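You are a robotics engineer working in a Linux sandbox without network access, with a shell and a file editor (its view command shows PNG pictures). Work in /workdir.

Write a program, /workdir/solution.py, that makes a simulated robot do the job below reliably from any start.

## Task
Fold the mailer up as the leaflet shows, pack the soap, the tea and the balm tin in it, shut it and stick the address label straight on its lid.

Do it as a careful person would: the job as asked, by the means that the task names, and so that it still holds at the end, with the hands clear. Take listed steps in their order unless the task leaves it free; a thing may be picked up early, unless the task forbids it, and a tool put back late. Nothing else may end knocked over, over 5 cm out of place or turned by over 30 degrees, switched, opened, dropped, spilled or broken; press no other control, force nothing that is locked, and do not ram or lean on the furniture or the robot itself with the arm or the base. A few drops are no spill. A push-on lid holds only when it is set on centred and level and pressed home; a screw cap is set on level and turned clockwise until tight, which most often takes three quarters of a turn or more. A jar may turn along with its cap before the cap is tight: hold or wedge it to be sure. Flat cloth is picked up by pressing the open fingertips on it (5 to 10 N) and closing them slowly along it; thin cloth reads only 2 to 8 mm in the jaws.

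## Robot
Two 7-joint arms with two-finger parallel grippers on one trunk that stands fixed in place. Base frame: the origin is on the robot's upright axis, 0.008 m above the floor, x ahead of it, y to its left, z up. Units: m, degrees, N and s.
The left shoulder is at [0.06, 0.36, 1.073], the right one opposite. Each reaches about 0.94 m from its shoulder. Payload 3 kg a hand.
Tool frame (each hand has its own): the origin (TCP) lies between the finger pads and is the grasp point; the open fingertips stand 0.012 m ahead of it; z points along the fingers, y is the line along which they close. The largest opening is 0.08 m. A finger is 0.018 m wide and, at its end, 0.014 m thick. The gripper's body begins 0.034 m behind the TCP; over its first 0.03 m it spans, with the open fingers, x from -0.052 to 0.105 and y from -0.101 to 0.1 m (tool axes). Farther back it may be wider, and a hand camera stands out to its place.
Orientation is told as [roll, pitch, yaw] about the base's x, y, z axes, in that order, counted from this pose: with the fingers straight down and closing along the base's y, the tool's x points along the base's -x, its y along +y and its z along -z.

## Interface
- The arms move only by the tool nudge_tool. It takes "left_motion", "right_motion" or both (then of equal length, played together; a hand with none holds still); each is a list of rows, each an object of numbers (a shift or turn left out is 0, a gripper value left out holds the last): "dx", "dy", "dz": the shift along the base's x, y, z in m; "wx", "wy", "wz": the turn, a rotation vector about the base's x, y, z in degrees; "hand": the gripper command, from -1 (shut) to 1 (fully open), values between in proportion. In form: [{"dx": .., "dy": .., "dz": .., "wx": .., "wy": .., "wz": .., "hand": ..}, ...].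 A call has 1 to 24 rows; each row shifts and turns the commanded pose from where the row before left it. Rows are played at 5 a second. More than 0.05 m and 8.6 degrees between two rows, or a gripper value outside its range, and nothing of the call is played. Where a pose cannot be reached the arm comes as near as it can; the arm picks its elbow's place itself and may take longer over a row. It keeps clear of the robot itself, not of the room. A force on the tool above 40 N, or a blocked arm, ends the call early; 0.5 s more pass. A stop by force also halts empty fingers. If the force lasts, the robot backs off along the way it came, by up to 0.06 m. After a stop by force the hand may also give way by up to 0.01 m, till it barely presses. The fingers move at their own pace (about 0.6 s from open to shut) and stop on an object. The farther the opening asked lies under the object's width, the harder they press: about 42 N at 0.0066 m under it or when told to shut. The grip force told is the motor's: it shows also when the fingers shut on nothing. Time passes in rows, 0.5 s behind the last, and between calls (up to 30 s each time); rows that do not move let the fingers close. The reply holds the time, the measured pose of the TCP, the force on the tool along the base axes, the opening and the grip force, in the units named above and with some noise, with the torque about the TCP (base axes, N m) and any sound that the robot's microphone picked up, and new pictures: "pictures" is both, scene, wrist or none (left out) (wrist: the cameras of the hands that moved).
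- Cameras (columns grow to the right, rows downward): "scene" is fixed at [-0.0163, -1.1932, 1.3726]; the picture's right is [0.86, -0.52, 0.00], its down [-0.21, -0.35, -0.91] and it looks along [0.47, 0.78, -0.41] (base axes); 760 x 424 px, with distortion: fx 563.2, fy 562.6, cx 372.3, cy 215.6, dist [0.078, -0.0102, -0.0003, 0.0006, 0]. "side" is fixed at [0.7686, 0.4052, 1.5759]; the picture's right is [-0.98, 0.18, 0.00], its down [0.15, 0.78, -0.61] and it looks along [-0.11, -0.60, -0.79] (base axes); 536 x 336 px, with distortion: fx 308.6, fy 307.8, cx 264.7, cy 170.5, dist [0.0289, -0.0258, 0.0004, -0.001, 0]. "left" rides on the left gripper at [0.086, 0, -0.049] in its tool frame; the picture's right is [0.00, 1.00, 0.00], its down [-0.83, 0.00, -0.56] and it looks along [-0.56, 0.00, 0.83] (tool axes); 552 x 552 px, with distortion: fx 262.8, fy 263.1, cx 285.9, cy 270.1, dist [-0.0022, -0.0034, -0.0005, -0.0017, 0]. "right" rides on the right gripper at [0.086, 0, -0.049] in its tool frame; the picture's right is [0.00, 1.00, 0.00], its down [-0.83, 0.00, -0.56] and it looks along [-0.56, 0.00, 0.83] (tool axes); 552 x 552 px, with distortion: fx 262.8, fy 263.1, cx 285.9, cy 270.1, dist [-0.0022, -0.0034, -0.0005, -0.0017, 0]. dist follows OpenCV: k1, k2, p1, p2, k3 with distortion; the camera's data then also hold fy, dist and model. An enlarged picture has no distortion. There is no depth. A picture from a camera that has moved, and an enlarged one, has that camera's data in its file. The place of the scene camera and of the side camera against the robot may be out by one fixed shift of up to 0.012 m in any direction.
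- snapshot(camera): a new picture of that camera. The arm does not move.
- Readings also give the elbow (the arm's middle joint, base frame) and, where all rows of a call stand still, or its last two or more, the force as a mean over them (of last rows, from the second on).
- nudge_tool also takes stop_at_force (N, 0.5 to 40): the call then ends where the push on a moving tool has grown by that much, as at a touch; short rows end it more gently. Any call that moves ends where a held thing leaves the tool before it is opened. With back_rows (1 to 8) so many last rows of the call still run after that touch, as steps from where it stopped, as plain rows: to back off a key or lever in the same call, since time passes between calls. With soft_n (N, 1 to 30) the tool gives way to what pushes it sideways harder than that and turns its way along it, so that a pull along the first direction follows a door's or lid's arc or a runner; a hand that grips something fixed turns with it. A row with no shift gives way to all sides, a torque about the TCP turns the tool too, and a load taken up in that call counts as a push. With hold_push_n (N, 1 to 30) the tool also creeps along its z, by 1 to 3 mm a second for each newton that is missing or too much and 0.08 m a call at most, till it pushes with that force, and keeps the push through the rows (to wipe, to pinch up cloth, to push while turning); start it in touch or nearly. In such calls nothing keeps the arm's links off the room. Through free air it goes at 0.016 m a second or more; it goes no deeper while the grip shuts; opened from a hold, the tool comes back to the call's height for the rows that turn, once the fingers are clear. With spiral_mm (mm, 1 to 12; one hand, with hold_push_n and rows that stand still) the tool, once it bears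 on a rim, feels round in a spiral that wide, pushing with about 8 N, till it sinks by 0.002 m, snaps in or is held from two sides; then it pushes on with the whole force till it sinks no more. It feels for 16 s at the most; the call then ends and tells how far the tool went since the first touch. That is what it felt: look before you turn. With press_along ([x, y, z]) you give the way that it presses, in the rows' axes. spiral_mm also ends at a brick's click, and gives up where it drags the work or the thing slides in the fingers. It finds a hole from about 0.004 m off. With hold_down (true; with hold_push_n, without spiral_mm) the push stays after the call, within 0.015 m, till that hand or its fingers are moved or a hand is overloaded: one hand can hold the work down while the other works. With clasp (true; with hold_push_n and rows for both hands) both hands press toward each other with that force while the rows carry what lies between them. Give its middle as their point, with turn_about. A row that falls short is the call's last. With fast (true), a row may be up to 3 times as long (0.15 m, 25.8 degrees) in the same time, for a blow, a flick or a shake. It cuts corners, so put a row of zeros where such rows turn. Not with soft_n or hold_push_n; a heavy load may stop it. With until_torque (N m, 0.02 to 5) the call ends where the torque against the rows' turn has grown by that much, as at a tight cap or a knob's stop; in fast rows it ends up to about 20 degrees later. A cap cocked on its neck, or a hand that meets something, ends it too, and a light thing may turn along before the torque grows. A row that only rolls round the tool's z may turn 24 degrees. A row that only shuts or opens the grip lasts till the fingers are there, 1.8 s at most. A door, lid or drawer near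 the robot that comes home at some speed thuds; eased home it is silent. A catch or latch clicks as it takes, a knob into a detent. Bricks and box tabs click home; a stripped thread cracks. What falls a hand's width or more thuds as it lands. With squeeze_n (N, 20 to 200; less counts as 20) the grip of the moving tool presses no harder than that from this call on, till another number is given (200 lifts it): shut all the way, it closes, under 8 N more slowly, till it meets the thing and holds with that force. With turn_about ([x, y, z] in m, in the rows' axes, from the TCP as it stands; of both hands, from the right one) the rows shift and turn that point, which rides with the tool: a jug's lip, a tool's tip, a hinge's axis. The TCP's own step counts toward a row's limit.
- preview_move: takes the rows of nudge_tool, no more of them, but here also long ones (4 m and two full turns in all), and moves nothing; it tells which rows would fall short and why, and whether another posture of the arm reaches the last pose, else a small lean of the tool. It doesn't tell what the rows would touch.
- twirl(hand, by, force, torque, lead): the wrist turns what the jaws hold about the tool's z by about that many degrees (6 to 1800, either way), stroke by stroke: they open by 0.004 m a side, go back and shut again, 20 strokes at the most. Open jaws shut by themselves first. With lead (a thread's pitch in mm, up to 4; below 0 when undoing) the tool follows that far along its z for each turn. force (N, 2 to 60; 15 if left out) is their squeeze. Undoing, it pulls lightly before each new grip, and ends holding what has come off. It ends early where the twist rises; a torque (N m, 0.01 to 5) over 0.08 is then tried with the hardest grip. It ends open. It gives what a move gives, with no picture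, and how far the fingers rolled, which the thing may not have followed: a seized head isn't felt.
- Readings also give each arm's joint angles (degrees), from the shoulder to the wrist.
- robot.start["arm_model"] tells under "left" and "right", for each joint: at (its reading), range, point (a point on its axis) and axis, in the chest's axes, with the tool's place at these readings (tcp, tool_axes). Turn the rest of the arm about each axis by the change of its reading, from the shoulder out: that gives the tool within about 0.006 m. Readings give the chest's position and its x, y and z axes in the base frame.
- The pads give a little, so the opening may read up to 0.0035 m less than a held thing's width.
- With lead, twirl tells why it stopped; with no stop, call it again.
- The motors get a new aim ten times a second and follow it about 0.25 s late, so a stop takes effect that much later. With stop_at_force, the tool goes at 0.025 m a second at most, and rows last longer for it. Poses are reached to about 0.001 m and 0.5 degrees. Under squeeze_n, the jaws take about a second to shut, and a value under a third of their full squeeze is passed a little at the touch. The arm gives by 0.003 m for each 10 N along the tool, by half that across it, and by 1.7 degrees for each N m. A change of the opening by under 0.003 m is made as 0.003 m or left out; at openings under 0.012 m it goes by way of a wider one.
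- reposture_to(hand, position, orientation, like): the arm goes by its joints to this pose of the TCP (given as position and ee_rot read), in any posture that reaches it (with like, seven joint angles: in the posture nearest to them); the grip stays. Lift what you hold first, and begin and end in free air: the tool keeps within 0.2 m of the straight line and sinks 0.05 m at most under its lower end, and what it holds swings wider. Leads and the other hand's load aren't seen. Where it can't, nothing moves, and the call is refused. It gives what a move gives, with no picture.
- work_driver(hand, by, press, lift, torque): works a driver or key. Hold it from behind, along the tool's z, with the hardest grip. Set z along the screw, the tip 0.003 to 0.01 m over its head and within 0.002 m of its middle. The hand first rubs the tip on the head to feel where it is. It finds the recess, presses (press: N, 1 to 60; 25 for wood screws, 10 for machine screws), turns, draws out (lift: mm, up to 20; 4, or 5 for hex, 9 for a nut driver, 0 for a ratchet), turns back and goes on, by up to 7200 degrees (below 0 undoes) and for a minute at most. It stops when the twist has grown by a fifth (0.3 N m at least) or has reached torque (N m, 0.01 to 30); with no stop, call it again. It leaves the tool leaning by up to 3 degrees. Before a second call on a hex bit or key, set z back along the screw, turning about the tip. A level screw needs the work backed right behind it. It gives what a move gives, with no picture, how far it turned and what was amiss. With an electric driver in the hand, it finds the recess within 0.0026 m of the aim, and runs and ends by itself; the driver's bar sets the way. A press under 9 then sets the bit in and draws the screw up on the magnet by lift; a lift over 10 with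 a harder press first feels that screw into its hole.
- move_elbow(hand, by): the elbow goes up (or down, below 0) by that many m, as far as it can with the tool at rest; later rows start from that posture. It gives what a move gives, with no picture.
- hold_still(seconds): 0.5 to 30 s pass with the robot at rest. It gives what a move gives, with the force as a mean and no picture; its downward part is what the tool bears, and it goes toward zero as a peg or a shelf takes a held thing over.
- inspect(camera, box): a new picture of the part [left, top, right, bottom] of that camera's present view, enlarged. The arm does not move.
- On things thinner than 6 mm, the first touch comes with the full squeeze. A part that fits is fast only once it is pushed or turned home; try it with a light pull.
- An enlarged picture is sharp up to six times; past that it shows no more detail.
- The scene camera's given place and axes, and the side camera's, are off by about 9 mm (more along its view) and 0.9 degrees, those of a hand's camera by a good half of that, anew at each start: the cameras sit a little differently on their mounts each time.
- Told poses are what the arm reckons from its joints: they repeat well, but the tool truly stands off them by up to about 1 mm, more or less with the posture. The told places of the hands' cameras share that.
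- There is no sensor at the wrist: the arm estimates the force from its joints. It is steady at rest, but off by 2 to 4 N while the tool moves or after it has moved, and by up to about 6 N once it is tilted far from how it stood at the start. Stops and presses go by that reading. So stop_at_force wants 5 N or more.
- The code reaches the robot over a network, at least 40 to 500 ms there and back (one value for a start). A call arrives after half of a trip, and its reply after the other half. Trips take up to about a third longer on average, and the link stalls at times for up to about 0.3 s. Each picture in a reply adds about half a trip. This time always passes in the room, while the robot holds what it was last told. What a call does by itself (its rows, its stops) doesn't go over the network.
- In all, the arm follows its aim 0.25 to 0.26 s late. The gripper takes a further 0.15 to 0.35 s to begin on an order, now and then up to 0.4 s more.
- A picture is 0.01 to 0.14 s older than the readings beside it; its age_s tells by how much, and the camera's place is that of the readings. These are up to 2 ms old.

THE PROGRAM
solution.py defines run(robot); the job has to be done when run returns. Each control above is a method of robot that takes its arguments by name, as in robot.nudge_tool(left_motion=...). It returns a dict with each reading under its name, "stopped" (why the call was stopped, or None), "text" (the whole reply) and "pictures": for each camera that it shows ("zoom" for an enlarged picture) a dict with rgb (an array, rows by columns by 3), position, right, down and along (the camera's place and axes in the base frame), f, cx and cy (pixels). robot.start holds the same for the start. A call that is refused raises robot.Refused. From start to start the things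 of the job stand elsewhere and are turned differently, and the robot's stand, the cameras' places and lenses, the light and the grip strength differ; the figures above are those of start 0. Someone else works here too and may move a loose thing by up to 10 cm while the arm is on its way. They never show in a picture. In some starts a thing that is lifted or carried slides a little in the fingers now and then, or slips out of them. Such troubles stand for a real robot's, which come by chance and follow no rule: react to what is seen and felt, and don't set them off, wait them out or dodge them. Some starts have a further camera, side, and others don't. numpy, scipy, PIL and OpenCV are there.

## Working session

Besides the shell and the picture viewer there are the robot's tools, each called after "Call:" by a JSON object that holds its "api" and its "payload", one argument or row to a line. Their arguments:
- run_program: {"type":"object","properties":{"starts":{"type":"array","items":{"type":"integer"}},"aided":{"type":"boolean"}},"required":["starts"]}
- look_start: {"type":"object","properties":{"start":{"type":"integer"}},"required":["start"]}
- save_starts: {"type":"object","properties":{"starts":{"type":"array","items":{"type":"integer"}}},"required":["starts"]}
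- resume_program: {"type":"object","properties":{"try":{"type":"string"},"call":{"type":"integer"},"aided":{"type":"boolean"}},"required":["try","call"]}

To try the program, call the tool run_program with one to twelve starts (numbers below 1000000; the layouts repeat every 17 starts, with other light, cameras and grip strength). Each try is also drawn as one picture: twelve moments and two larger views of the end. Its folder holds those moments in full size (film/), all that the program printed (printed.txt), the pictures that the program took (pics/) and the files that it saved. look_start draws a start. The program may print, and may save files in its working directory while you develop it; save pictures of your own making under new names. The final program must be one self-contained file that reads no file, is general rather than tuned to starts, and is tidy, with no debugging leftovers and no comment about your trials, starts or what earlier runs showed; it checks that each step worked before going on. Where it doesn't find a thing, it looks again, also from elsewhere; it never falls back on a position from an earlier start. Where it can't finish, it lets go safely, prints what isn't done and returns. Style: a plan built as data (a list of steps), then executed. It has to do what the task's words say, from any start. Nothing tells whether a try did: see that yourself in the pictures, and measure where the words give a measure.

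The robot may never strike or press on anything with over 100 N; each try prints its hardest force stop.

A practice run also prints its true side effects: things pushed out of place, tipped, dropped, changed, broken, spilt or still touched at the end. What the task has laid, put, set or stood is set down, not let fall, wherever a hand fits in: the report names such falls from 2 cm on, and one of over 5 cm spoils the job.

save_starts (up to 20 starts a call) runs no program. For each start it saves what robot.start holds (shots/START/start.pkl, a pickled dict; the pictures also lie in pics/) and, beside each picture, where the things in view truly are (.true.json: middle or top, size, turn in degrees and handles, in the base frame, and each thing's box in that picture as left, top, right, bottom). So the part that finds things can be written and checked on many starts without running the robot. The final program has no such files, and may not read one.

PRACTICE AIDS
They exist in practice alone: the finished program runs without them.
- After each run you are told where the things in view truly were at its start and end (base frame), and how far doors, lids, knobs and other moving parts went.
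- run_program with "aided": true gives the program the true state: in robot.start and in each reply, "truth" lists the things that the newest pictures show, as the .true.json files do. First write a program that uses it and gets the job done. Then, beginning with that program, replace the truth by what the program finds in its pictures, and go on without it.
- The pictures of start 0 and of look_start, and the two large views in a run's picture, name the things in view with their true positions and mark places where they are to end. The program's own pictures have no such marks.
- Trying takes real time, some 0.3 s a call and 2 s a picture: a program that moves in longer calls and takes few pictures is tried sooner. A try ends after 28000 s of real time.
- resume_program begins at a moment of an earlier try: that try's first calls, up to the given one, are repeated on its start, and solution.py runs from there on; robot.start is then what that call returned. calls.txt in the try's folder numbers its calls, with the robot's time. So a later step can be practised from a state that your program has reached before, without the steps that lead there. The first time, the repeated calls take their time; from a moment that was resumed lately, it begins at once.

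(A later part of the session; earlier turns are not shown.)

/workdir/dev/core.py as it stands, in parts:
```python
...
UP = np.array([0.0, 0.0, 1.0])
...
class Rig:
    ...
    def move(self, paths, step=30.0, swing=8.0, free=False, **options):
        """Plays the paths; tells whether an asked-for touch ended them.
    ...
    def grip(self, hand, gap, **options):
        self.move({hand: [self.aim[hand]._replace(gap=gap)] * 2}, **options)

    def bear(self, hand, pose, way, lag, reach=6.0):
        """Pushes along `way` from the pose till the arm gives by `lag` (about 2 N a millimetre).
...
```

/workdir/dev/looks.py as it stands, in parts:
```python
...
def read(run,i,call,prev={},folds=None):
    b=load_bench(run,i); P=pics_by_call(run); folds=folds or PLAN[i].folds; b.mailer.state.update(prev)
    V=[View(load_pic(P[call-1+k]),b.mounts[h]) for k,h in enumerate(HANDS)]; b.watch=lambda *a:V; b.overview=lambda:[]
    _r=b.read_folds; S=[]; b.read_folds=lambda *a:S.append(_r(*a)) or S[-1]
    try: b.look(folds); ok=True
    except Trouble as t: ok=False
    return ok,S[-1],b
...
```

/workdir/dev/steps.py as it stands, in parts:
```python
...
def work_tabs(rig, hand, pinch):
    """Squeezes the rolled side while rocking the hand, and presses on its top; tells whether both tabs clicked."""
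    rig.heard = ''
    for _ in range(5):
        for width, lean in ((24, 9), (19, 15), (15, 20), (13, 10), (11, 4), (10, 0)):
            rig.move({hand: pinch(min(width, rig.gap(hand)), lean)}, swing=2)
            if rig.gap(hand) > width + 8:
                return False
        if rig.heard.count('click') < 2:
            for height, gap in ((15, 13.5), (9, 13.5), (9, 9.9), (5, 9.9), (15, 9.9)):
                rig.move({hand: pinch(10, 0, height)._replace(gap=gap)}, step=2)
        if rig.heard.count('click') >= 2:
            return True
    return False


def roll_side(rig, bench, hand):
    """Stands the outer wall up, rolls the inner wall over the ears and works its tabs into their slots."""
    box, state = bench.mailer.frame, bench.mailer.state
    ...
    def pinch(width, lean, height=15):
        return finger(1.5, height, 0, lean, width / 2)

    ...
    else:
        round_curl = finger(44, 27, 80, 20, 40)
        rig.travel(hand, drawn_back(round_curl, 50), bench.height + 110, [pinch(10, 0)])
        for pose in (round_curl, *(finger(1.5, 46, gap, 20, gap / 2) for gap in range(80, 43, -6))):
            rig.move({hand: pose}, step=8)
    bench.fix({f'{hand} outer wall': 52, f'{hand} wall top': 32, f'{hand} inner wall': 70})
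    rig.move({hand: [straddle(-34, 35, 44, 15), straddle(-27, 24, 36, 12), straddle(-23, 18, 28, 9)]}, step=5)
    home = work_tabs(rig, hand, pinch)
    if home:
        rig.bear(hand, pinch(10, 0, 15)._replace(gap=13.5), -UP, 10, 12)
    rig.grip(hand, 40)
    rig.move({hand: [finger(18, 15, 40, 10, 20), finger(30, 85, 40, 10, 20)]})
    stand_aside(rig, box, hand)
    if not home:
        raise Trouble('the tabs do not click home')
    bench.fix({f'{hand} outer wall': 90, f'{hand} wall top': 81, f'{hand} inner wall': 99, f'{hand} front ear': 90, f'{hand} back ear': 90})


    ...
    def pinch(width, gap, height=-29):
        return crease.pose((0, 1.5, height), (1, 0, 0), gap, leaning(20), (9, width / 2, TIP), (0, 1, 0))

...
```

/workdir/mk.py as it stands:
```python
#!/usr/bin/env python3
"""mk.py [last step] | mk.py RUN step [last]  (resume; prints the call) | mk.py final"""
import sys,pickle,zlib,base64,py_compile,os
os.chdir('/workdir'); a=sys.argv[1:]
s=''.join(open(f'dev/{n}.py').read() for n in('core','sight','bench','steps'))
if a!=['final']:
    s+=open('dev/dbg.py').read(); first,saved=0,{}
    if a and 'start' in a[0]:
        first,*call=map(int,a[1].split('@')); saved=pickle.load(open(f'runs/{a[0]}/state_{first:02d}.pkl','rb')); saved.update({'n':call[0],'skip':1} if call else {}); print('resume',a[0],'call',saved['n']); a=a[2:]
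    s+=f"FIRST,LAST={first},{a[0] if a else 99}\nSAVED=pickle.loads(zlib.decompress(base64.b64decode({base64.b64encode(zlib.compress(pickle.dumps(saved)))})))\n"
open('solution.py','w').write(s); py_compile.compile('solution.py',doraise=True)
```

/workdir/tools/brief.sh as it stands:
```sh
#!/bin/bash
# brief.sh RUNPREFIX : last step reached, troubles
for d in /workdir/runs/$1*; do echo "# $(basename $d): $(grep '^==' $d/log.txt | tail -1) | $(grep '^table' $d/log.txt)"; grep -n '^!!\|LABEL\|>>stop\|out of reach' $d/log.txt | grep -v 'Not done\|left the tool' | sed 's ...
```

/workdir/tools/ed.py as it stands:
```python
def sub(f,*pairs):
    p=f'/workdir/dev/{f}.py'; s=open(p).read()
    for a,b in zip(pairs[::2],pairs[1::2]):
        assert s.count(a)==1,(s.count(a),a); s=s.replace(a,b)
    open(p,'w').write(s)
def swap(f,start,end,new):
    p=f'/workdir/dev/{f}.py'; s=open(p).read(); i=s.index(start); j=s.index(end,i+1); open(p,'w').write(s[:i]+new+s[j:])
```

```bash
cd /workdir && python3 - <<'E'
exec(open('/workdir/tools/ed.py').read())
sub('steps',"""    if home:
        rig.bear(hand, pinch(10, 0, 15)._replace(gap=13.5), -UP, 10, 12)
""","",
"""        if rig.heard.count('click') >= 2:
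            return True
""","""        if rig.heard.count('click') >= 2:
            rig.grip(hand, 13.5)
            astride = rig.aim[hand]
            rig.bear(hand, astride, -UP, 10, 12)
            rig.move({hand: astride}, step=4)
            return True
""")
E
./mk.py 112_start3401 13
```

```text
resume 112_start3401 call 225
```

Call:
{"api": "resume_program", "payload": {
  "try": "112_start3401",
  "call": 225,
  "aided": true
}}

```text
start 3401: the program ran to its end; ended at 1143 s after 299 calls; force stops 0; side effects: none; picture: runs/118_start3401/film.png
truly, at the start (base frame, m): mailer middle [0.606, -0.031, 0.745], turned -91.0 degrees; soap middle [0.709, 0.264, 0.754], turned -150.0 degrees; mailer inside top [0.61, -0.031, 0.746], turned -91.0 degrees; tea middle [0.624, 0.271, 0.754], turned -8.0 degrees; balm tin middle [0.58, -0.352, 0.754], turned -156.0 degrees; address label middle [0.864, -0.393, 0.818], turned -106.0 degrees; mailer left front ear middle [0.529, 0.093, 0.745], turned to -0.0 degrees (shut 90.0, open 0.0); mailer left inner wall middle [0.608, 0.161, 0.745], turned to 0.0 degrees (shut 90.0, open 0.0); mailer left wall top middle [0.608, 0.131, 0.745], turned to 0.0 degrees (shut 90.0, open 0.0); mailer right inner wall middle [0.604, -0.223, 0.745], turned to 0.0 degrees (shut 90.0, open 0.0); mailer right front ear middle [0.526, -0.153, 0.745], turned to -0.0 degrees (shut 90.0, open 0.0); mailer right wall top middle [0.604, -0.193, 0.745], turned to 0.0 degrees (shut 90.0, open 0.0); mailer left outer wall middle [0.608, 0.1, 0.745], turned to -0.0 degrees (shut 90.0, open 0.0); mailer right outer wall middle [0.605, -0.162, 0.745], turned to -0.0 degrees (shut 90.0, open 0.0); mailer right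 back ear middle [0.683, -0.154, 0.745], turned to 0.0 degrees (shut 90.0, open 0.0); mailer left back ear middle [0.686, 0.091, 0.745], turned to 0.0 degrees (shut 90.0, open 0.0)
truly, at the end (base frame, m): mailer middle [0.591, 0.001, 0.745], turned -95.0 degrees; soap middle [0.595, 0.049, 0.757], turned 176.0 degrees; mailer inside top [0.595, 0.0, 0.746], turned -95.0 degrees; tea middle [0.586, -0.052, 0.757], turned 86.0 degrees; balm tin middle [0.588, -0.002, 0.757], turned 163.0 degrees; address label middle [0.592, 0.001, 0.799], turned -95.0 degrees; mailer right wall top middle [0.583, -0.099, 0.8], turned to 87.6 degrees (shut 90.0, open 0.0); mailer left wall top middle [0.599, 0.101, 0.8], turned to 87.4 degrees (shut 90.0, open 0.0); mailer right front ear middle [0.554, -0.097, 0.771], turned to 89.4 degrees (shut 90.0, open 0.0); mailer right outer wall middle [0.583, -0.103, 0.772], turned to 89.5 degrees (shut 90.0, open 0.0); mailer left front ear middle [0.569, 0.103, 0.771], turned to 89.4 degrees (shut 90.0, open 0.0); mailer right inner wall middle [0.584, -0.095, 0.773], turned to 91.6 degrees (shut 90.0, open 0.0); mailer right lid wing middle [0.585, -0.089, 0.777], turned to 95.6 degrees (shut 90.0, open 0.0); mailer left outer wall middle [0.599, 0.104, 0.772], turned to 89.5 degrees (shut 90.0, open 0.0); mailer left lid wing middle [0.599, 0.091, 0.777], turned to 95.0 degrees (shut 90.0, open 0.0); mailer left inner wall middle [0.599, 0.097, 0.773], turned to 91.9 degrees (shut 90.0, open 0.0)
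truly, parts that move: mailer left front ear turns from 90 (shut) to 0 (open) degrees: -0 at the start, -0.9 to 171.6 on the way, 89.4 at the end; mailer left inner wall turns from 90 (shut) to 0 (open) degrees: 0 at the start, -0.2 to 105 on the way, 91.9 at the end; mailer left wall top turns from 90 (shut) to 0 (open) degrees: 0 at the start, -0.5 to 99.2 on the way, 87.4 at the end; mailer right inner wall turns from 90 (shut) to 0 (open) degrees: 0 at the start, -0.8 to 109.3 on the way, 91.6 at the end; mailer right front ear turns from 90 (shut) to 0 (open) degrees: -0 at the start, -0.9 to 171.7 on the way, 89.4 at the end; mailer right wall top turns from 90 (shut) to 0 (open) degrees: 0 at the start, -1.1 to 99.6 on the way, 87.6 at the end; mailer left outer wall turns from 90 (shut) to 0 (open) degrees: -0 at the start, -2.8 to 90.5 on the way, 89.5 at the end; mailer right outer wall turns from 90 (shut) to 0 (open) degrees: -0 at the start, -0.3 to 90.4 on the way, 89.5 at the end
The mailer is folded, packed, shut and l
```

```bash
cd /workdir && r=$(ls runs | tail -1); tools/brief.sh $r; grep -A7 "click" runs/$r/log.txt | cut -c1-120; awk '/^== 23/{p=1} p' runs/$r/log.txt | cut -c1-140
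```

```text
# 118_start3401: == 24 press the label down (call 514) | 
85:!! Could not pack the soap: the soap is not in the hand.
89:!! After trying to pack the soap, the soap does not show in the box.
180: HELD LABEL 0.76 {'aside': 1.6, 'ahead': 5.5, 'skew': 0.1, 'droop': -3.9} [ 0.   2.4 47.7]
193: LABEL 0.95 [-0.9  0.6  0.5] 0.5
194:!! The mailer is folded, packed, shut and labelled.
 247 roll_side/work_tabs RI=98 RT=81 |1,1 0 t0|1,-0,5|1,0,8 g13.2 >>heard: click, click
 248 roll_side/work_tabs  |1,1 0 t0|1,-0,5|3,-0,8 g11.5 
 249 roll_side/work_tabs  |1,1 0 t0||4,-2,18 g12.0 
 250 roll_side/work_tabs  |1,1 0 t1|-0,0,7| g10.5 
 251 work_tabs/grip  |1,1 0 t0|1,0,6| g13.7 
 252 work_tabs/bear RI=93 RT=88 |1,1 0 t0||2,-2,16 
 253 work_tabs/bear  |1,1 0 t0||4,-4,24 
 254 roll_side/work_tabs  |1,1 0 t0|1,1,5| g13.7 
--
 304 roll_side/work_tabs LI=98 LT=81 |1,1 -0 t0|0,-1,5|0,-3,17 g13.4 >>heard: click, click
 305 roll_side/work_tabs  |1,1 -0 t0|-1,-1,6|0,-3,16 g11.1 
 306 roll_side/work_tabs  |1,1 -0 t0|-2,-3,15|-0,-2,16 g11.5 
 307 roll_side/work_tabs  |1,2 -0 t0||0,-3,17 g10.5 
 308 work_tabs/grip  |1,2 -0 t0||1,-3,16 g13.7 
 309 work_tabs/bear LI=94 LT=87 |1,2 -0 t0|-2,-3,12|0,-2,16 
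 310 work_tabs/bear LI=91 |1,2 -0 t0|-6,-7,24|-0,-2,16 
 311 roll_side/work_tabs  |1,2 -0 t0||-0,-2,17 g13.7 
== 23 lay the label on the lid (call 485)
 491 SETTLE label True 1.00 [ 865. -393.] [-0.7  0.4]
 495 take_label/grip  |0,0 -0 t0||0,-2,9 g1.9 
 HELD LABEL 0.76 {'aside': 1.6, 'ahead': 5.5, 'skew': 0.1, 'droop': -3.9} [ 0.   2.4 47.7]
 504 lay_label  |1,-1 -0 t0|-5,-4,18| 
 505 lay_label  |1,-1 -0 t0|-4,-4,18| 
 506 lay_label  |1,-1 -0 t0|-4,-3,18| 
 507 lay_label  |1,-1 -0 t0|-4,-3,18| 
 508 lay_label  |1,-1 -0 t0|-3,-1,17| 
 509 ready_elbow/reposture  |1,-1 -0 t0|-3,-1,17| 
 510 stand_aside/travel  |1,-1 -0 t0|-3,-1,17| 
 514 LOOK 0.82 off 1,-1 -0 t0 LW=92(95) Lid=111(92) RW=92(96)
== 24 press the label down (call 514)
 517 press_label  |2,1 -0 t0|-3,-1,9| 
 519 press_label  |2,1 -0 t0|-2,-3,11| 
 524 LOOK 0.83 off 1,-0 -0 t0 LW=92(95) Lid=92 RW=92(96)
 LABEL 0.95 [-0.9  0.6  0.5] 0.5
!! The mailer is folded, packed, shut and labelled.
```

```bash
cd /workdir && ./mk.py final && cp solution.py dev/final_v4.py && grep -c "" solution.py; grep -n "truth\|open(\|pickle\|imwrite" solution.py; python3 -m pyflakes solution.py 2>&1 | head
```

```text
1539
python3.13: No module named pyflakes
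```

Call:
{"api": "run_program", "payload": {
  "starts": [6801,6802,6803,6804,6805,6806,6809,6810,6812,6814,6815,6816]
}}

```text
start 6801: the program ran to its end; ended at 987 s after 515 calls; force stops 2, the hardest at 40 N; side effects: none; picture: runs/119_start6801/film.png
truly, at the start (base frame, m): mailer middle [0.606, -0.031, 0.733], turned -91.0 degrees; soap middle [0.709, 0.264, 0.742], turned -150.0 degrees; mailer inside top [0.61, -0.031, 0.734], turned -91.0 degrees; tea middle [0.624, 0.271, 0.742], turned -8.0 degrees; balm tin middle [0.58, -0.352, 0.742], turned -156.0 degrees; address label middle [0.864, -0.393, 0.807], turned -106.0 degrees; mailer left inner wall middle [0.608, 0.161, 0.733], turned to 0.0 degrees (shut 90.0, open 0.0); mailer left wall top middle [0.608, 0.131, 0.733], turned to 0.0 degrees (shut 90.0, open 0.0); mailer left front ear middle [0.529, 0.093, 0.733], turned to -0.0 degrees (shut 90.0, open 0.0); mailer left outer wall middle [0.608, 0.1, 0.733], turned to -0.0 degrees (shut 90.0, open 0.0); mailer right inner wall middle [0.604, -0.223, 0.733], turned to 0.0 degrees (shut 90.0, open 0.0); mailer right wall top middle [0.604, -0.193, 0.733], turned to 0.0 degrees (shut 90.0, open 0.0); mailer left back ear middle [0.686, 0.091, 0.733], turned to 0.0 degrees (shut 90.0, open 0.0); mailer right outer wall middle [0.605, -0.162, 0.733], turned to -0.0 degrees (shut 90.0, open 0.0); mailer right front ear middle [0.526, -0.153, 0.733], turned to -0.0 degrees (shut 90.0, open 0.0); mailer front wall middle [0.526, -0.03, 0.733], turned to -0.0 degrees (shut 90.0, open 0.0)
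truly, at the end (base frame, m): mailer middle [0.585, -0.006, 0.733], turned -97.0 degrees; soap middle [0.59, 0.042, 0.745], turned 174.0 degrees; mailer inside top [0.589, -0.006, 0.734], turned -97.0 degrees; tea middle [0.578, -0.058, 0.745], turned 83.0 degrees; balm tin middle [0.583, -0.009, 0.745], turned 161.0 degrees; address label middle [0.583, -0.005, 0.787], turned -97.0 degrees; mailer right wall top middle [0.573, -0.106, 0.788], turned to 86.0 degrees (shut 90.0, open 0.0); mailer left wall top middle [0.596, 0.094, 0.788], turned to 87.7 degrees (shut 90.0, open 0.0); mailer right front ear middle [0.544, -0.102, 0.759], turned to 89.4 degrees (shut 90.0, open 0.0); mailer right outer wall middle [0.573, -0.109, 0.761], turned to 89.5 degrees (shut 90.0, open 0.0); mailer left front ear middle [0.566, 0.097, 0.759], turned to 89.4 degrees (shut 90.0, open 0.0); mailer right inner wall middle [0.574, -0.102, 0.761], turned to 93.2 degrees (shut 90.0, open 0.0); mailer right lid wing middle [0.575, -0.096, 0.766], turned to 94.1 degrees (shut 90.0, open 0.0); mailer left outer wall middle [0.596, 0.097, 0.761], turned to 89.5 degrees (shut 90.0, open 0.0); mailer left lid wing middle [0.596, 0.084, 0.766], turned to 94.9 degrees (shut 90.0, open 0.0); mailer left inner wall middle [0.596, 0.09, 0.761], turned to 91.6 degrees (shut 90.0, open 0.0)
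truly, parts that move: mailer left inner wall turns from 90 (shut) to 0 (open) degrees: 0 at the start, -0.4 to 106.6 on the way, 91.6 at the end; mailer left wall top turns from 90 (shut) to 0 (open) degrees: 0 at the start, -0.7 to 99.4 on the way, 87.7 at the end; mailer left front ear turns from 90 (shut) to 0 (open) degrees: -0 at the start, -0.8 to 170.7 on the way, 89.4 at the end; mailer left outer wall turns from 90 (shut) to 0 (open) degrees: -0 at the start, -3.4 to 90.5 on the way, 89.5 at the end; mailer right inner wall turns from 90 (shut) to 0 (open) degrees: 0 at the start, -0.8 to 108.3 on the way, 93.2 at the end; mailer right wall top turns from 90 (shut) to 0 (open) degrees: 0 at the start, -1.1 to 99.4 on the way, 86 at the end; mailer left back ear turns from 90 (shut) to 0 (open) degrees: 0 at the start, -8.6 to 148.3 on the way, 89.5 at the end; mailer right outer wall turns from 90 (shut) to 0 (open) degrees: -0 at the start, -1.1 to 90.4 on the way, 89.5 at the end
The mailer is folded, packed, shut and labelled.

start 6802: the program ran to its end; ended at 1105 s after 559 calls; force stops 0; side effects: none; picture: runs/119_start6802/film.png
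truly, at the start (base frame, m): mailer middle [0.414, 0.06, 0.749], turned -94.0 degrees; soap middle [0.577, 0.354, 0.758], turned -23.0 degrees; mailer inside top [0.418, 0.06, 0.75], turned -94.0 degrees; tea middle [0.57, 0.253, 0.758], turned -89.0 degrees; balm tin middle [0.619, -0.204, 0.758], turned 29.0 degrees; address label middle [0.512, -0.326, 0.822], turned -103.0 degrees; label feeder middle [0.551, -0.335, 0.785], turned -103.0 degrees; mailer left inner wall middle [0.428, 0.252, 0.749], turned to 0.0 degrees (shut 90.0, open 0.0); mailer left wall top middle [0.426, 0.222, 0.749], turned to 0.0 degrees (shut 90.0, open 0.0); mailer left back ear middle [0.501, 0.177, 0.749], turned to 0.0 degrees (shut 90.0, open 0.0); mailer left outer wall middle [0.424, 0.191, 0.749], turned to -0.0 degrees (shut 90.0, open 0.0); mailer left lid wing middle [0.581, 0.16, 0.749], turned to 0.0 degrees (shut 90.0, open 0.0); mailer right lid wing middle [0.564, -0.064, 0.749], turned to 0.0 degrees (shut 90.0, open 0.0); mailer left front ear middle [0.345, 0.189, 0.749], turned to -0.0 degrees (shut 90.0, open 0.0); sealed herb jar middle [0.942, -0.337, 0.822], turned -101.0 degrees; mailer back wall middle [0.494, 0.054, 0.749], turned to -0.0 degrees (shut 90.0, open 0.0)
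truly, at the end (base frame, m): mailer middle [0.561, 0.106, 0.749], turned -94.0 degrees; soap middle [0.566, 0.154, 0.761], turned -5.0 degrees; mailer inside top [0.565, 0.106, 0.75], turned -94.0 degrees; tea middle [0.557, 0.054, 0.761], turned -94.0 degrees; balm tin middle [0.558, 0.101, 0.761], turned 141.0 degrees; address label middle [0.561, 0.103, 0.803], turned -94.0 degrees; mailer right wall top middle [0.554, 0.006, 0.804], turned to 86.9 degrees (shut 90.0, open 0.0); mailer left wall top middle [0.567, 0.206, 0.804], turned to 88.1 degrees (shut 90.0, open 0.0); mailer right front ear middle [0.524, 0.009, 0.775], turned to 89.4 degrees (shut 90.0, open 0.0); mailer left front ear middle [0.538, 0.208, 0.775], turned to 89.4 degrees (shut 90.0, open 0.0); mailer right outer wall middle [0.554, 0.003, 0.777], turned to 89.5 degrees (shut 90.0, open 0.0); mailer right inner wall middle [0.554, 0.01, 0.777], turned to 92.3 degrees (shut 90.0, open 0.0); mailer right lid wing middle [0.555, 0.016, 0.782], turned to 94.3 degrees (shut 90.0, open 0.0); mailer left outer wall middle [0.568, 0.21, 0.777], turned to 89.5 degrees (shut 90.0, open 0.0); mailer left lid wing middle [0.568, 0.197, 0.782], turned to 94.1 degrees (shut 90.0, open 0.0); mailer left inner wall middle [0.567, 0.203, 0.777], turned to 91.2 degrees (shut 90.0, open 0.0)
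truly, parts that move: mailer left inner wall turns from 90 (shut) to 0 (open) degrees: 0 at the start, 0 to 108.3 on the way, 91.2 at the end; mailer left wall top turns from 90 (shut) to 0 (open) degrees: 0 at the start, -0.4 to 99.4 on the way, 88.1 at the end; mailer left back ear turns from 90 (shut) to 0 (open) degrees: 0 at the start, -11.1 to 148.3 on the way, 89.5 at the end; mailer left outer wall turns from 90 (shut) to 0 (open) degrees: -0 at the start, -2.3 to 90.5 on the way, 89.5 at the end; mailer left lid wing turns from 90 (shut) to 0 (open) degrees: 0 at the start, -1.4 to 172 on the way, 94.1 at the end; mailer right lid wing turns from 90 (shut) to 0 (open) degrees: 0 at the start, -1.4 to 172 on the way, 94.3 at the end; mailer left front ear turns from 90 (shut) to 0 (open) degrees: -0 at the start, -0.9 to 171.8 on the way, 89.4 at the end; mailer back wall turns from 90 (shut) to 0 (open) degrees: -0 at the start, -0 to 141 on the way, 91.1 at the end
Could not pack the balm tin: the balm tin is not in the hand.
After trying to pack the balm tin, the balm tin does not show in the box.
The mailer is folded, packed, shut and labelled.

start 6803: the program ran to its end; ended at 1204 s after 553 calls; force stops 0; side effects: none; picture: runs/119_start6803/film.png
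truly, at the start (base frame, m): mailer middle [0.441, -0.097, 0.732], turned -113.0 degrees; soap middle [0.481, 0.225, 0.741], turned 98.0 degrees; mailer inside top [0.445, -0.099, 0.733], turned -113.0 degrees; tea middle [0.47, 0.327, 0.741], turned -155.0 degrees; balm tin middle [0.47, -0.493, 0.741], turned 102.0 degrees; address label middle [0.653, -0.361, 0.805], turned -67.0 degrees; mailer left inner wall middle [0.517, 0.079, 0.732], turned to 0.0 degrees (shut 90.0, open 0.0); mailer left wall top middle [0.505, 0.052, 0.732], turned to 0.0 degrees (shut 90.0, open 0.0); mailer left outer wall middle [0.493, 0.023, 0.732], turned to -0.0 degrees (shut 90.0, open 0.0); mailer left back ear middle [0.562, -0.015, 0.732], turned to 0.0 degrees (shut 90.0, open 0.0); mailer left front ear middle [0.417, 0.047, 0.732], turned to -0.0 degrees (shut 90.0, open 0.0); mailer right inner wall middle [0.365, -0.274, 0.732], turned to 0.0 degrees (shut 90.0, open 0.0); mailer right wall top middle [0.377, -0.246, 0.732], turned to 0.0 degrees (shut 90.0, open 0.0); mailer right back ear middle [0.465, -0.241, 0.732], turned to 0.0 degrees (shut 90.0, open 0.0); mailer right outer wall middle [0.39, -0.217, 0.732], turned to -0.0 degrees (shut 90.0, open 0.0); mailer right lid wing middle [0.543, -0.263, 0.732], turned to 0.0 degrees (shut 90.0, open 0.0)
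truly, at the end (base frame, m): mailer middle [0.556, 0.003, 0.732], turned -96.0 degrees; soap middle [0.56, 0.051, 0.744], turned 174.0 degrees; mailer inside top [0.56, 0.003, 0.733], turned -96.0 degrees; tea middle [0.549, -0.05, 0.744], turned -96.0 degrees; balm tin middle [0.553, -0.001, 0.744], turned 80.0 degrees; address label middle [0.558, 0.003, 0.786], turned -96.0 degrees; mailer right wall top middle [0.546, -0.097, 0.787], turned to 86.7 degrees (shut 90.0, open 0.0); mailer left wall top middle [0.566, 0.103, 0.787], turned to 88.1 degrees (shut 90.0, open 0.0); mailer right front ear middle [0.516, -0.094, 0.758], turned to 89.4 degrees (shut 90.0, open 0.0); mailer left front ear middle [0.537, 0.106, 0.758], turned to 89.4 degrees (shut 90.0, open 0.0); mailer right outer wall middle [0.545, -0.1, 0.759], turned to 89.5 degrees (shut 90.0, open 0.0); mailer right inner wall middle [0.546, -0.093, 0.76], turned to 92.5 degrees (shut 90.0, open 0.0); mailer right lid wing middle [0.547, -0.087, 0.764], turned to 95.5 degrees (shut 90.0, open 0.0); mailer left outer wall middle [0.567, 0.106, 0.759], turned to 89.5 degrees (shut 90.0, open 0.0); mailer left lid wing middle [0.566, 0.093, 0.765], turned to 94.7 degrees (shut 90.0, open 0.0); mailer left inner wall middle [0.566, 0.099, 0.76], turned to 91.1 degrees (shut 90.0, open 0.0)
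truly, parts that move: mailer left inner wall turns from 90 (shut) to 0 (open) degrees: 0 at the start, -0.1 to 108.7 on the way, 91.1 at the end; mailer left wall top turns from 90 (shut) to 0 (open) degrees: 0 at the start, -0.3 to 99.1 on the way, 88.1 at the end; mailer left outer wall turns from 90 (shut) to 0 (open) degrees: -0 at the start, -2 to 90.4 on the way, 89.5 at the end; mailer left back ear turns from 90 (shut) to 0 (open) degrees: 0 at the start, -10.5 to 150.3 on the way, 89.5 at the end; mailer left front ear turns from 90 (shut) to 0 (open) degrees: -0 at the start, -0.8 to 171.6 on the way, 89.4 at the end; mailer right inner wall turns from 90 (shut) to 0 (open) degrees: 0 at the start, -0.7 to 106 on the way, 92.5 at the end; mailer right wall top turns from 90 (shut) to 0 (open) degrees: 0 at the start, -1 to 99.6 on the way, 86.7 at the end; mailer right back ear turns from 90 (shut) to 0 (open) degrees: 0 at the start, -10.5 to 151.7 on the way, 89.5 at the end
Could not move the soap out of the way: the soap is not in the hand.
Could not move the soap out of the way: the soap is not in the hand.
The mailer is folded, packed, shut and labelled.

start 6804: the program ran to its end; ended at 1113 s after 540 calls; force stops 0; side effects: none; picture: runs/119_start6804/film.png
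truly, at the start (base frame, m): mailer middle [0.642, -0.071, 0.747], turned -21.0 degrees; soap middle [0.519, 0.134, 0.757], turned 52.0 degrees; mailer inside top [0.644, -0.068, 0.749], turned -21.0 degrees; tea middle [0.48, 0.281, 0.757], turned -155.0 degrees; balm tin middle [0.658, -0.254, 0.756], turned 151.0 degrees; address label middle [0.832, -0.342, 0.821], turned -119.0 degrees; mailer left lid wing middle [0.595, 0.117, 0.747], turned to 0.0 degrees (shut 90.0, open 0.0); mailer front wall middle [0.613, -0.146, 0.747], turned to -0.0 degrees (shut 90.0, open 0.0); mailer right front ear middle [0.728, -0.189, 0.747], turned to -0.0 degrees (shut 90.0, open 0.0); mailer left back ear middle [0.556, 0.046, 0.747], turned to 0.0 degrees (shut 90.0, open 0.0); mailer left inner wall middle [0.463, -0.002, 0.747], turned to 0.0 degrees (shut 90.0, open 0.0); mailer left wall top middle [0.491, -0.013, 0.747], turned to 0.0 degrees (shut 90.0, open 0.0); mailer left outer wall middle [0.52, -0.024, 0.747], turned to -0.0 degrees (shut 90.0, open 0.0); mailer left front ear middle [0.499, -0.1, 0.747], turned to -0.0 degrees (shut 90.0, open 0.0); label feeder middle [0.868, -0.361, 0.783], turned -119.0 degrees; mailer right outer wall middle [0.764, -0.119, 0.747], turned to -0.0 degrees (shut 90.0, open 0.0)
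truly, at the end (base frame, m): mailer middle [0.566, 0.004, 0.747], turned -96.0 degrees; soap middle [0.569, 0.051, 0.76], turned 174.0 degrees; mailer inside top [0.57, 0.003, 0.749], turned -96.0 degrees; tea middle [0.558, -0.048, 0.76], turned -97.0 degrees; balm tin middle [0.56, 0.002, 0.759], turned 119.0 degrees; address label middle [0.567, 0.004, 0.802], turned -96.0 degrees; mailer right wall top middle [0.556, -0.096, 0.802], turned to 87.7 degrees (shut 90.0, open 0.0); mailer left wall top middle [0.575, 0.103, 0.802], turned to 87.9 degrees (shut 90.0, open 0.0); mailer right front ear middle [0.526, -0.093, 0.774], turned to 89.4 degrees (shut 90.0, open 0.0); mailer right outer wall middle [0.556, -0.1, 0.775], turned to 89.5 degrees (shut 90.0, open 0.0); mailer left front ear middle [0.546, 0.106, 0.774], turned to 89.4 degrees (shut 90.0, open 0.0); mailer right inner wall middle [0.556, -0.092, 0.775], turned to 91.6 degrees (shut 90.0, open 0.0); mailer right lid wing middle [0.558, -0.086, 0.78], turned to 95.9 degrees (shut 90.0, open 0.0); mailer left outer wall middle [0.576, 0.107, 0.775], turned to 89.5 degrees (shut 90.0, open 0.0); mailer left lid wing middle [0.575, 0.094, 0.78], turned to 94.3 degrees (shut 90.0, open 0.0); mailer left inner wall middle [0.575, 0.1, 0.775], turned to 91.3 degrees (shut 90.0, open 0.0)
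truly, parts that move: mailer left lid wing turns from 90 (shut) to 0 (open) degrees: 0 at the start, -1.4 to 172 on the way, 94.3 at the end; mailer front wall turns from 90 (shut) to 0 (open) degrees: -0 at the start, -0 to 89.6 on the way, 89.3 at the end; mailer right front ear turns from 90 (shut) to 0 (open) degrees: -0 at the start, -0.9 to 172 on the way, 89.4 at the end; mailer left back ear turns from 90 (shut) to 0 (open) degrees: 0 at the start, -9 to 144.2 on the way, 89.5 at the end; mailer left inner wall turns from 90 (shut) to 0 (open) degrees: 0 at the start, -0.1 to 108.6 on the way, 91.3 at the end; mailer left wall top turns from 90 (shut) to 0 (open) degrees: 0 at the start, -0.4 to 99.3 on the way, 87.9 at the end; mailer left outer wall turns from 90 (shut) to 0 (open) degrees: -0 at the start, -2.6 to 90.4 on the way, 89.5 at the end; mailer left front ear turns from 90 (shut) to 0 (open) degrees: -0 at the start, -0.9 to 171.7 on the way, 89.4 at the end
Could not move the soap out of the way: the soap is not in the hand.
Could not pack the soap: the soap is not in the hand.
After trying to pack the soap, the soap does not show in the box.
The mailer is folded, packed, shut and labelled.

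start 6805: the program ran to its end; ended at 1265 s after 556 calls; force stops 0; side effects: none; picture: runs/119_start6805/film.png
truly, at the start (base frame, m): mailer middle [0.575, -0.23, 0.737], turned 83.0 degrees; soap middle [0.496, 0.231, 0.747], turned 160.0 degrees; mailer inside top [0.572, -0.229, 0.739], turned 83.0 degrees; tea middle [0.497, 0.066, 0.747], turned 123.0 degrees; balm tin middle [0.419, -0.466, 0.746], turned 24.0 degrees; address label middle [0.737, -0.514, 0.811], turned -99.0 degrees; mailer right inner wall middle [0.599, -0.039, 0.737], turned to 0.0 degrees (shut 90.0, open 0.0); mailer right back ear middle [0.512, -0.098, 0.737], turned to 0.0 degrees (shut 90.0, open 0.0); mailer right lid wing middle [0.431, -0.099, 0.737], turned to 0.0 degrees (shut 90.0, open 0.0); mailer right wall top middle [0.595, -0.069, 0.737], turned to 0.0 degrees (shut 90.0, open 0.0); mailer right outer wall middle [0.592, -0.1, 0.737], turned to -0.0 degrees (shut 90.0, open 0.0); mailer left lid wing middle [0.404, -0.321, 0.737], turned to 0.0 degrees (shut 90.0, open 0.0); mailer left back ear middle [0.482, -0.342, 0.737], turned to 0.0 degrees (shut 90.0, open 0.0); mailer lid middle [0.418, -0.21, 0.737], turned to -0.0 degrees (shut 90.0, open 0.0); mailer back wall middle [0.496, -0.22, 0.737], turned to -0.0 degrees (shut 90.0, open 0.0); mailer tuck flap middle [0.344, -0.201, 0.737], turned to -0.0 degrees (shut 90.0, open 0.0)
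truly, at the end (base frame, m): mailer middle [0.57, -0.01, 0.737], turned -99.0 degrees; soap middle [0.577, 0.039, 0.75], turned 172.0 degrees; mailer inside top [0.574, -0.01, 0.739], turned -99.0 degrees; tea middle [0.561, -0.061, 0.75], turned -99.0 degrees; balm tin middle [0.568, -0.014, 0.749], turned -42.0 degrees; address label middle [0.572, -0.011, 0.792], turned -97.0 degrees; mailer right wall top middle [0.555, -0.109, 0.792], turned to 89.1 degrees (shut 90.0, open 0.0); mailer left wall top middle [0.585, 0.09, 0.792], turned to 88.0 degrees (shut 90.0, open 0.0); mailer right front ear middle [0.526, -0.104, 0.764], turned to 89.4 degrees (shut 90.0, open 0.0); mailer right outer wall middle [0.555, -0.112, 0.765], turned to 89.5 degrees (shut 90.0, open 0.0); mailer left front ear middle [0.556, 0.094, 0.764], turned to 89.4 degrees (shut 90.0, open 0.0); mailer right inner wall middle [0.556, -0.105, 0.765], turned to 90.1 degrees (shut 90.0, open 0.0); mailer right lid wing middle [0.558, -0.098, 0.77], turned to 97.0 degrees (shut 90.0, open 0.0); mailer left outer wall middle [0.586, 0.093, 0.765], turned to 89.5 degrees (shut 90.0, open 0.0); mailer right back ear middle [0.584, -0.113, 0.763], turned to 89.5 degrees (shut 90.0, open 0.0); mailer left lid wing middle [0.585, 0.079, 0.77], turned to 96.1 degrees (shut 90.0, open 0.0)
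truly, parts that move: mailer right inner wall turns from 90 (shut) to 0 (open) degrees: 0 at the start, -0.8 to 101.5 on the way, 90.1 at the end; mailer right back ear turns from 90 (shut) to 0 (open) degrees: 0 at the start, -11.4 to 152.5 on the way, 89.5 at the end; mailer right lid wing turns from 90 (shut) to 0 (open) degrees: 0 at the start, -1.4 to 172 on the way, 97 at the end; mailer right wall top turns from 90 (shut) to 0 (open) degrees: 0 at the start, -1.1 to 99.6 on the way, 89.1 at the end; mailer right outer wall turns from 90 (shut) to 0 (open) degrees: -0 at the start, -1.1 to 90.5 on the way, 89.5 at the end; mailer left lid wing turns from 90 (shut) to 0 (open) degrees: 0 at the start, -1.4 to 172 on the way, 96.1 at the end; mailer left back ear turns from 90 (shut) to 0 (open) degrees: 0 at the start, -11.4 to 147.6 on the way, 89.5 at the end; mailer lid turns from 90 (shut) to 0 (open) degrees: -0 at the start, -39.2 to 91.5 on the way, 91.5 at the end
Could not pack the balm tin: the balm tin is not in the hand.
After trying to pack the balm tin, the balm tin does not show in the box.
Could not pack the balm tin: the balm tin is not in the hand.
After trying to pack the balm tin, the balm tin does not show in the box.
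The mailer is folded, packed, shut and labelled.

start 6806: the program ran to its end; ended at 1102 s after 504 calls; force stops 0; side effects: none; picture: runs/119_start6806/film.png
truly, at the start (base frame, m): mailer middle [0.525, -0.009, 0.74], turned -77.0 degrees; soap middle [0.759, 0.18, 0.75], turned 14.0 degrees; mailer inside top [0.529, -0.008, 0.742], turned -77.0 degrees; tea middle [0.713, 0.336, 0.75], turned 36.0 degrees; balm tin middle [0.721, -0.476, 0.749], turned -101.0 degrees; address label middle [0.842, -0.363, 0.814], turned -98.0 degrees; mailer left lid wing middle [0.654, 0.137, 0.74], turned to 0.0 degrees (shut 90.0, open 0.0); mailer left back ear middle [0.573, 0.129, 0.74], turned to 0.0 degrees (shut 90.0, open 0.0); mailer right inner wall middle [0.569, -0.195, 0.74], turned to 0.0 degrees (shut 90.0, open 0.0); mailer right wall top middle [0.562, -0.166, 0.74], turned to 0.0 degrees (shut 90.0, open 0.0); mailer lid middle [0.679, 0.028, 0.74], turned to -0.0 degrees (shut 90.0, open 0.0); mailer right front ear middle [0.477, -0.146, 0.74], turned to -0.0 degrees (shut 90.0, open 0.0); mailer tuck flap middle [0.752, 0.045, 0.74], turned to -0.0 degrees (shut 90.0, open 0.0); mailer left wall top middle [0.487, 0.149, 0.74], turned to 0.0 degrees (shut 90.0, open 0.0); mailer left outer wall middle [0.494, 0.119, 0.74], turned to -0.0 degrees (shut 90.0, open 0.0); mailer right outer wall middle [0.555, -0.136, 0.74], turned to -0.0 degrees (shut 90.0, open 0.0)
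truly, at the end (base frame, m): mailer middle [0.567, -0.01, 0.74], turned -98.0 degrees; soap middle [0.575, 0.04, 0.753], turned -8.0 degrees; mailer inside top [0.571, -0.01, 0.742], turned -98.0 degrees; tea middle [0.56, -0.061, 0.753], turned 82.0 degrees; balm tin middle [0.564, -0.013, 0.752], turned -172.0 degrees; address label middle [0.566, -0.01, 0.794], turned -98.0 degrees; mailer right wall top middle [0.554, -0.109, 0.795], turned to 87.2 degrees (shut 90.0, open 0.0); mailer left wall top middle [0.581, 0.09, 0.795], turned to 88.4 degrees (shut 90.0, open 0.0); mailer right front ear middle [0.524, -0.105, 0.766], turned to 89.4 degrees (shut 90.0, open 0.0); mailer right outer wall middle [0.553, -0.112, 0.768], turned to 89.5 degrees (shut 90.0, open 0.0); mailer left front ear middle [0.551, 0.094, 0.766], turned to 89.4 degrees (shut 90.0, open 0.0); mailer right inner wall middle [0.554, -0.105, 0.768], turned to 92.0 degrees (shut 90.0, open 0.0); mailer right lid wing middle [0.556, -0.099, 0.773], turned to 95.9 degrees (shut 90.0, open 0.0); mailer right back ear middle [0.582, -0.113, 0.766], turned to 89.5 degrees (shut 90.0, open 0.0); mailer left outer wall middle [0.581, 0.093, 0.768], turned to 89.5 degrees (shut 90.0, open 0.0); mailer left lid wing middle [0.58, 0.079, 0.773], turned to 95.6 degrees (shut 90.0, open 0.0)
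truly, parts that move: mailer left lid wing turns from 90 (shut) to 0 (open) degrees: 0 at the start, -1.4 to 172 on the way, 95.6 at the end; mailer left back ear turns from 90 (shut) to 0 (open) degrees: 0 at the start, -8.8 to 138.3 on the way, 89.5 at the end; mailer right inner wall turns from 90 (shut) to 0 (open) degrees: 0 at the start, -0.3 to 107.6 on the way, 92 at the end; mailer right wall top turns from 90 (shut) to 0 (open) degrees: 0 at the start, -0.6 to 99.6 on the way, 87.2 at the end; mailer lid turns from 90 (shut) to 0 (open) degrees: -0 at the start, -37.8 to 91.5 on the way, 91.5 at the end; mailer right front ear turns from 90 (shut) to 0 (open) degrees: -0 at the start, -0.9 to 171.7 on the way, 89.4 at the end; mailer tuck flap turns from 90 (shut) to 0 (open) degrees: -0 at the start, -0.2 to 105 on the way, 88 at the end; mailer left wall top turns from 90 (shut) to 0 (open) degrees: 0 at the start, -0.6 to 99.4 on the way, 88.4 at the end
Could not pack the balm tin: the balm tin is not in the hand.
After trying to pack the balm tin, the balm tin does not show in the box.
The mailer is folded, packed, shut and labelled.

start 6809: the program ran to its end; ended at 1193 s after 532 calls; force stops 0; side effects: none; picture: runs/119_start6809/film.png
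truly, at the start (base frame, m): mailer middle [0.554, -0.116, 0.739], turned 98.0 degrees; soap middle [0.677, 0.214, 0.748], turned -165.0 degrees; mailer inside top [0.551, -0.117, 0.74], turned 98.0 degrees; tea middle [0.506, 0.309, 0.748], turned -176.0 degrees; balm tin middle [0.414, -0.363, 0.748], turned 80.0 degrees; address label middle [0.654, -0.417, 0.813], turned -82.0 degrees; mailer left lid wing middle [0.413, -0.25, 0.739], turned to 0.0 degrees (shut 90.0, open 0.0); mailer left back ear middle [0.495, -0.249, 0.739], turned to 0.0 degrees (shut 90.0, open 0.0); mailer right front ear middle [0.614, 0.017, 0.739], turned to -0.0 degrees (shut 90.0, open 0.0); mailer right inner wall middle [0.526, 0.074, 0.739], turned to 0.0 degrees (shut 90.0, open 0.0); mailer left wall top middle [0.578, -0.277, 0.739], turned to 0.0 degrees (shut 90.0, open 0.0); mailer left outer wall middle [0.574, -0.246, 0.739], turned to -0.0 degrees (shut 90.0, open 0.0); mailer lid middle [0.398, -0.14, 0.739], turned to -0.0 degrees (shut 90.0, open 0.0); mailer right wall top middle [0.531, 0.044, 0.739], turned to 0.0 degrees (shut 90.0, open 0.0); mailer left inner wall middle [0.583, -0.306, 0.739], turned to 0.0 degrees (shut 90.0, open 0.0); mailer back wall middle [0.475, -0.128, 0.739], turned to -0.0 degrees (shut 90.0, open 0.0)
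truly, at the end (base frame, m): mailer middle [0.569, -0.006, 0.739], turned -95.0 degrees; soap middle [0.572, 0.043, 0.751], turned 176.0 degrees; mailer inside top [0.573, -0.007, 0.74], turned -95.0 degrees; tea middle [0.563, -0.058, 0.751], turned -95.0 degrees; balm tin middle [0.566, -0.011, 0.751], turned 45.0 degrees; address label middle [0.569, -0.007, 0.793], turned -95.0 degrees; mailer right wall top middle [0.561, -0.106, 0.794], turned to 89.0 degrees (shut 90.0, open 0.0); mailer left wall top middle [0.576, 0.094, 0.794], turned to 87.9 degrees (shut 90.0, open 0.0); mailer right front ear middle [0.531, -0.104, 0.765], turned to 89.4 degrees (shut 90.0, open 0.0); mailer left front ear middle [0.547, 0.096, 0.765], turned to 89.4 degrees (shut 90.0, open 0.0); mailer right outer wall middle [0.56, -0.11, 0.767], turned to 89.5 degrees (shut 90.0, open 0.0); mailer right inner wall middle [0.561, -0.102, 0.767], turned to 90.2 degrees (shut 90.0, open 0.0); mailer right lid wing middle [0.562, -0.096, 0.772], turned to 95.6 degrees (shut 90.0, open 0.0); mailer left outer wall middle [0.577, 0.097, 0.767], turned to 89.5 degrees (shut 90.0, open 0.0); mailer left lid wing middle [0.576, 0.083, 0.772], turned to 95.7 degrees (shut 90.0, open 0.0); mailer left inner wall middle [0.576, 0.09, 0.767], turned to 91.4 degrees (shut 90.0, open 0.0)
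truly, parts that move: mailer left lid wing turns from 90 (shut) to 0 (open) degrees: 0 at the start, -1.4 to 172 on the way, 95.7 at the end; mailer left back ear turns from 90 (shut) to 0 (open) degrees: 0 at the start, -10.9 to 150.8 on the way, 89.5 at the end; mailer right front ear turns from 90 (shut) to 0 (open) degrees: -0 at the start, -0.9 to 170.8 on the way, 89.4 at the end; mailer right inner wall turns from 90 (shut) to 0 (open) degrees: 0 at the start, -0.9 to 103.8 on the way, 90.2 at the end; mailer left wall top turns from 90 (shut) to 0 (open) degrees: 0 at the start, -0.9 to 98.8 on the way, 87.9 at the end; mailer left outer wall turns from 90 (shut) to 0 (open) degrees: -0 at the start, -4 to 90.4 on the way, 89.5 at the end; mailer lid turns from 90 (shut) to 0 (open) degrees: -0 at the start, -39.1 to 91.5 on the way, 91.5 at the end; mailer right wall top turns from 90 (shut) to 0 (open) degrees: 0 at the start, -1.3 to 99.5 on the way, 89 at the end
Could not move the soap out of the way: the soap is not in the hand.
The mailer is folded, packed, shut and labelled.

start 6810: the program ran to its end; ended at 1174 s after 506 calls; force stops 0; side effects: none; picture: runs/119_start6810/film.png
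truly, at the start (base frame, m): mailer middle [0.493, -0.151, 0.748], turned -107.0 degrees; soap middle [0.494, 0.229, 0.757], turned -35.0 degrees; mailer inside top [0.497, -0.152, 0.749], turned -107.0 degrees; tea middle [0.648, 0.1, 0.757], turned -177.0 degrees; balm tin middle [0.393, -0.474, 0.757], turned 167.0 degrees; address label middle [0.617, -0.407, 0.821], turned -110.0 degrees; mailer left front ear middle [0.454, -0.01, 0.748], turned to -0.0 degrees (shut 90.0, open 0.0); mailer right inner wall middle [0.437, -0.334, 0.748], turned to 0.0 degrees (shut 90.0, open 0.0); mailer right wall top middle [0.446, -0.305, 0.748], turned to 0.0 degrees (shut 90.0, open 0.0); mailer left wall top middle [0.541, 0.004, 0.748], turned to 0.0 degrees (shut 90.0, open 0.0); label feeder middle [0.655, -0.42, 0.784], turned -110.0 degrees; mailer left inner wall middle [0.549, 0.033, 0.748], turned to 0.0 degrees (shut 90.0, open 0.0); mailer left outer wall middle [0.532, -0.025, 0.748], turned to -0.0 degrees (shut 90.0, open 0.0); mailer right outer wall middle [0.455, -0.276, 0.748], turned to -0.0 degrees (shut 90.0, open 0.0); mailer right back ear middle [0.532, -0.291, 0.748], turned to 0.0 degrees (shut 90.0, open 0.0); mailer front wall middle [0.417, -0.127, 0.748], turned to -0.0 degrees (shut 90.0, open 0.0)
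truly, at the end (base frame, m): mailer middle [0.566, -0.006, 0.748], turned -96.0 degrees; soap middle [0.572, 0.045, 0.76], turned -7.0 degrees; mailer inside top [0.57, -0.007, 0.749], turned -96.0 degrees; tea middle [0.561, -0.059, 0.76], turned -96.0 degrees; balm tin middle [0.563, -0.01, 0.76], turned 145.0 degrees; address label middle [0.566, -0.008, 0.802], turned -96.0 degrees; mailer right wall top middle [0.556, -0.106, 0.803], turned to 88.3 degrees (shut 90.0, open 0.0); mailer left wall top middle [0.576, 0.094, 0.803], turned to 87.5 degrees (shut 90.0, open 0.0); mailer right front ear middle [0.527, -0.103, 0.774], turned to 89.4 degrees (shut 90.0, open 0.0); mailer left front ear middle [0.547, 0.096, 0.774], turned to 89.4 degrees (shut 90.0, open 0.0); mailer right outer wall middle [0.556, -0.109, 0.775], turned to 89.5 degrees (shut 90.0, open 0.0); mailer right inner wall middle [0.557, -0.102, 0.776], turned to 91.0 degrees (shut 90.0, open 0.0); mailer right lid wing middle [0.558, -0.096, 0.781], turned to 96.4 degrees (shut 90.0, open 0.0); mailer left outer wall middle [0.577, 0.097, 0.775], turned to 89.5 degrees (shut 90.0, open 0.0); mailer left inner wall middle [0.576, 0.09, 0.776], turned to 91.7 degrees (shut 90.0, open 0.0); mailer left lid wing middle [0.576, 0.083, 0.781], turned to 96.9 degrees (shut 90.0, open 0.0)
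truly, parts that move: mailer left front ear turns from 90 (shut) to 0 (open) degrees: -0 at the start, -1 to 167.5 on the way, 89.4 at the end; mailer right inner wall turns from 90 (shut) to 0 (open) degrees: 0 at the start, -0.3 to 102.7 on the way, 91 at the end; mailer right wall top turns from 90 (shut) to 0 (open) degrees: 0 at the start, -0.5 to 96 on the way, 88.3 at the end; mailer left wall top turns from 90 (shut) to 0 (open) degrees: 0 at the start, -0.5 to 99.5 on the way, 87.5 at the end; mailer left inner wall turns from 90 (shut) to 0 (open) degrees: 0 at the start, -0.3 to 105.4 on the way, 91.7 at the end; mailer left outer wall turns from 90 (shut) to 0 (open) degrees: -0 at the start, -2.5 to 90.5 on the way, 89.5 at the end; mailer right outer wall turns from 90 (shut) to 0 (open) degrees: -0 at the start, -3 to 90.5 on the way, 89.5 at the end; mailer right back ear turns from 90 (shut) to 0 (open) degrees: 0 at the start, -7.9 to 148 on the way, 89.5 at the end
The mailer is folded, packed, shut and labelled.

start 6812: the program ran to its end; ended at 1110 s after 492 calls; force stops 1, the hardest at 40 N; side effects: none; picture: runs/119_start6812/film.png
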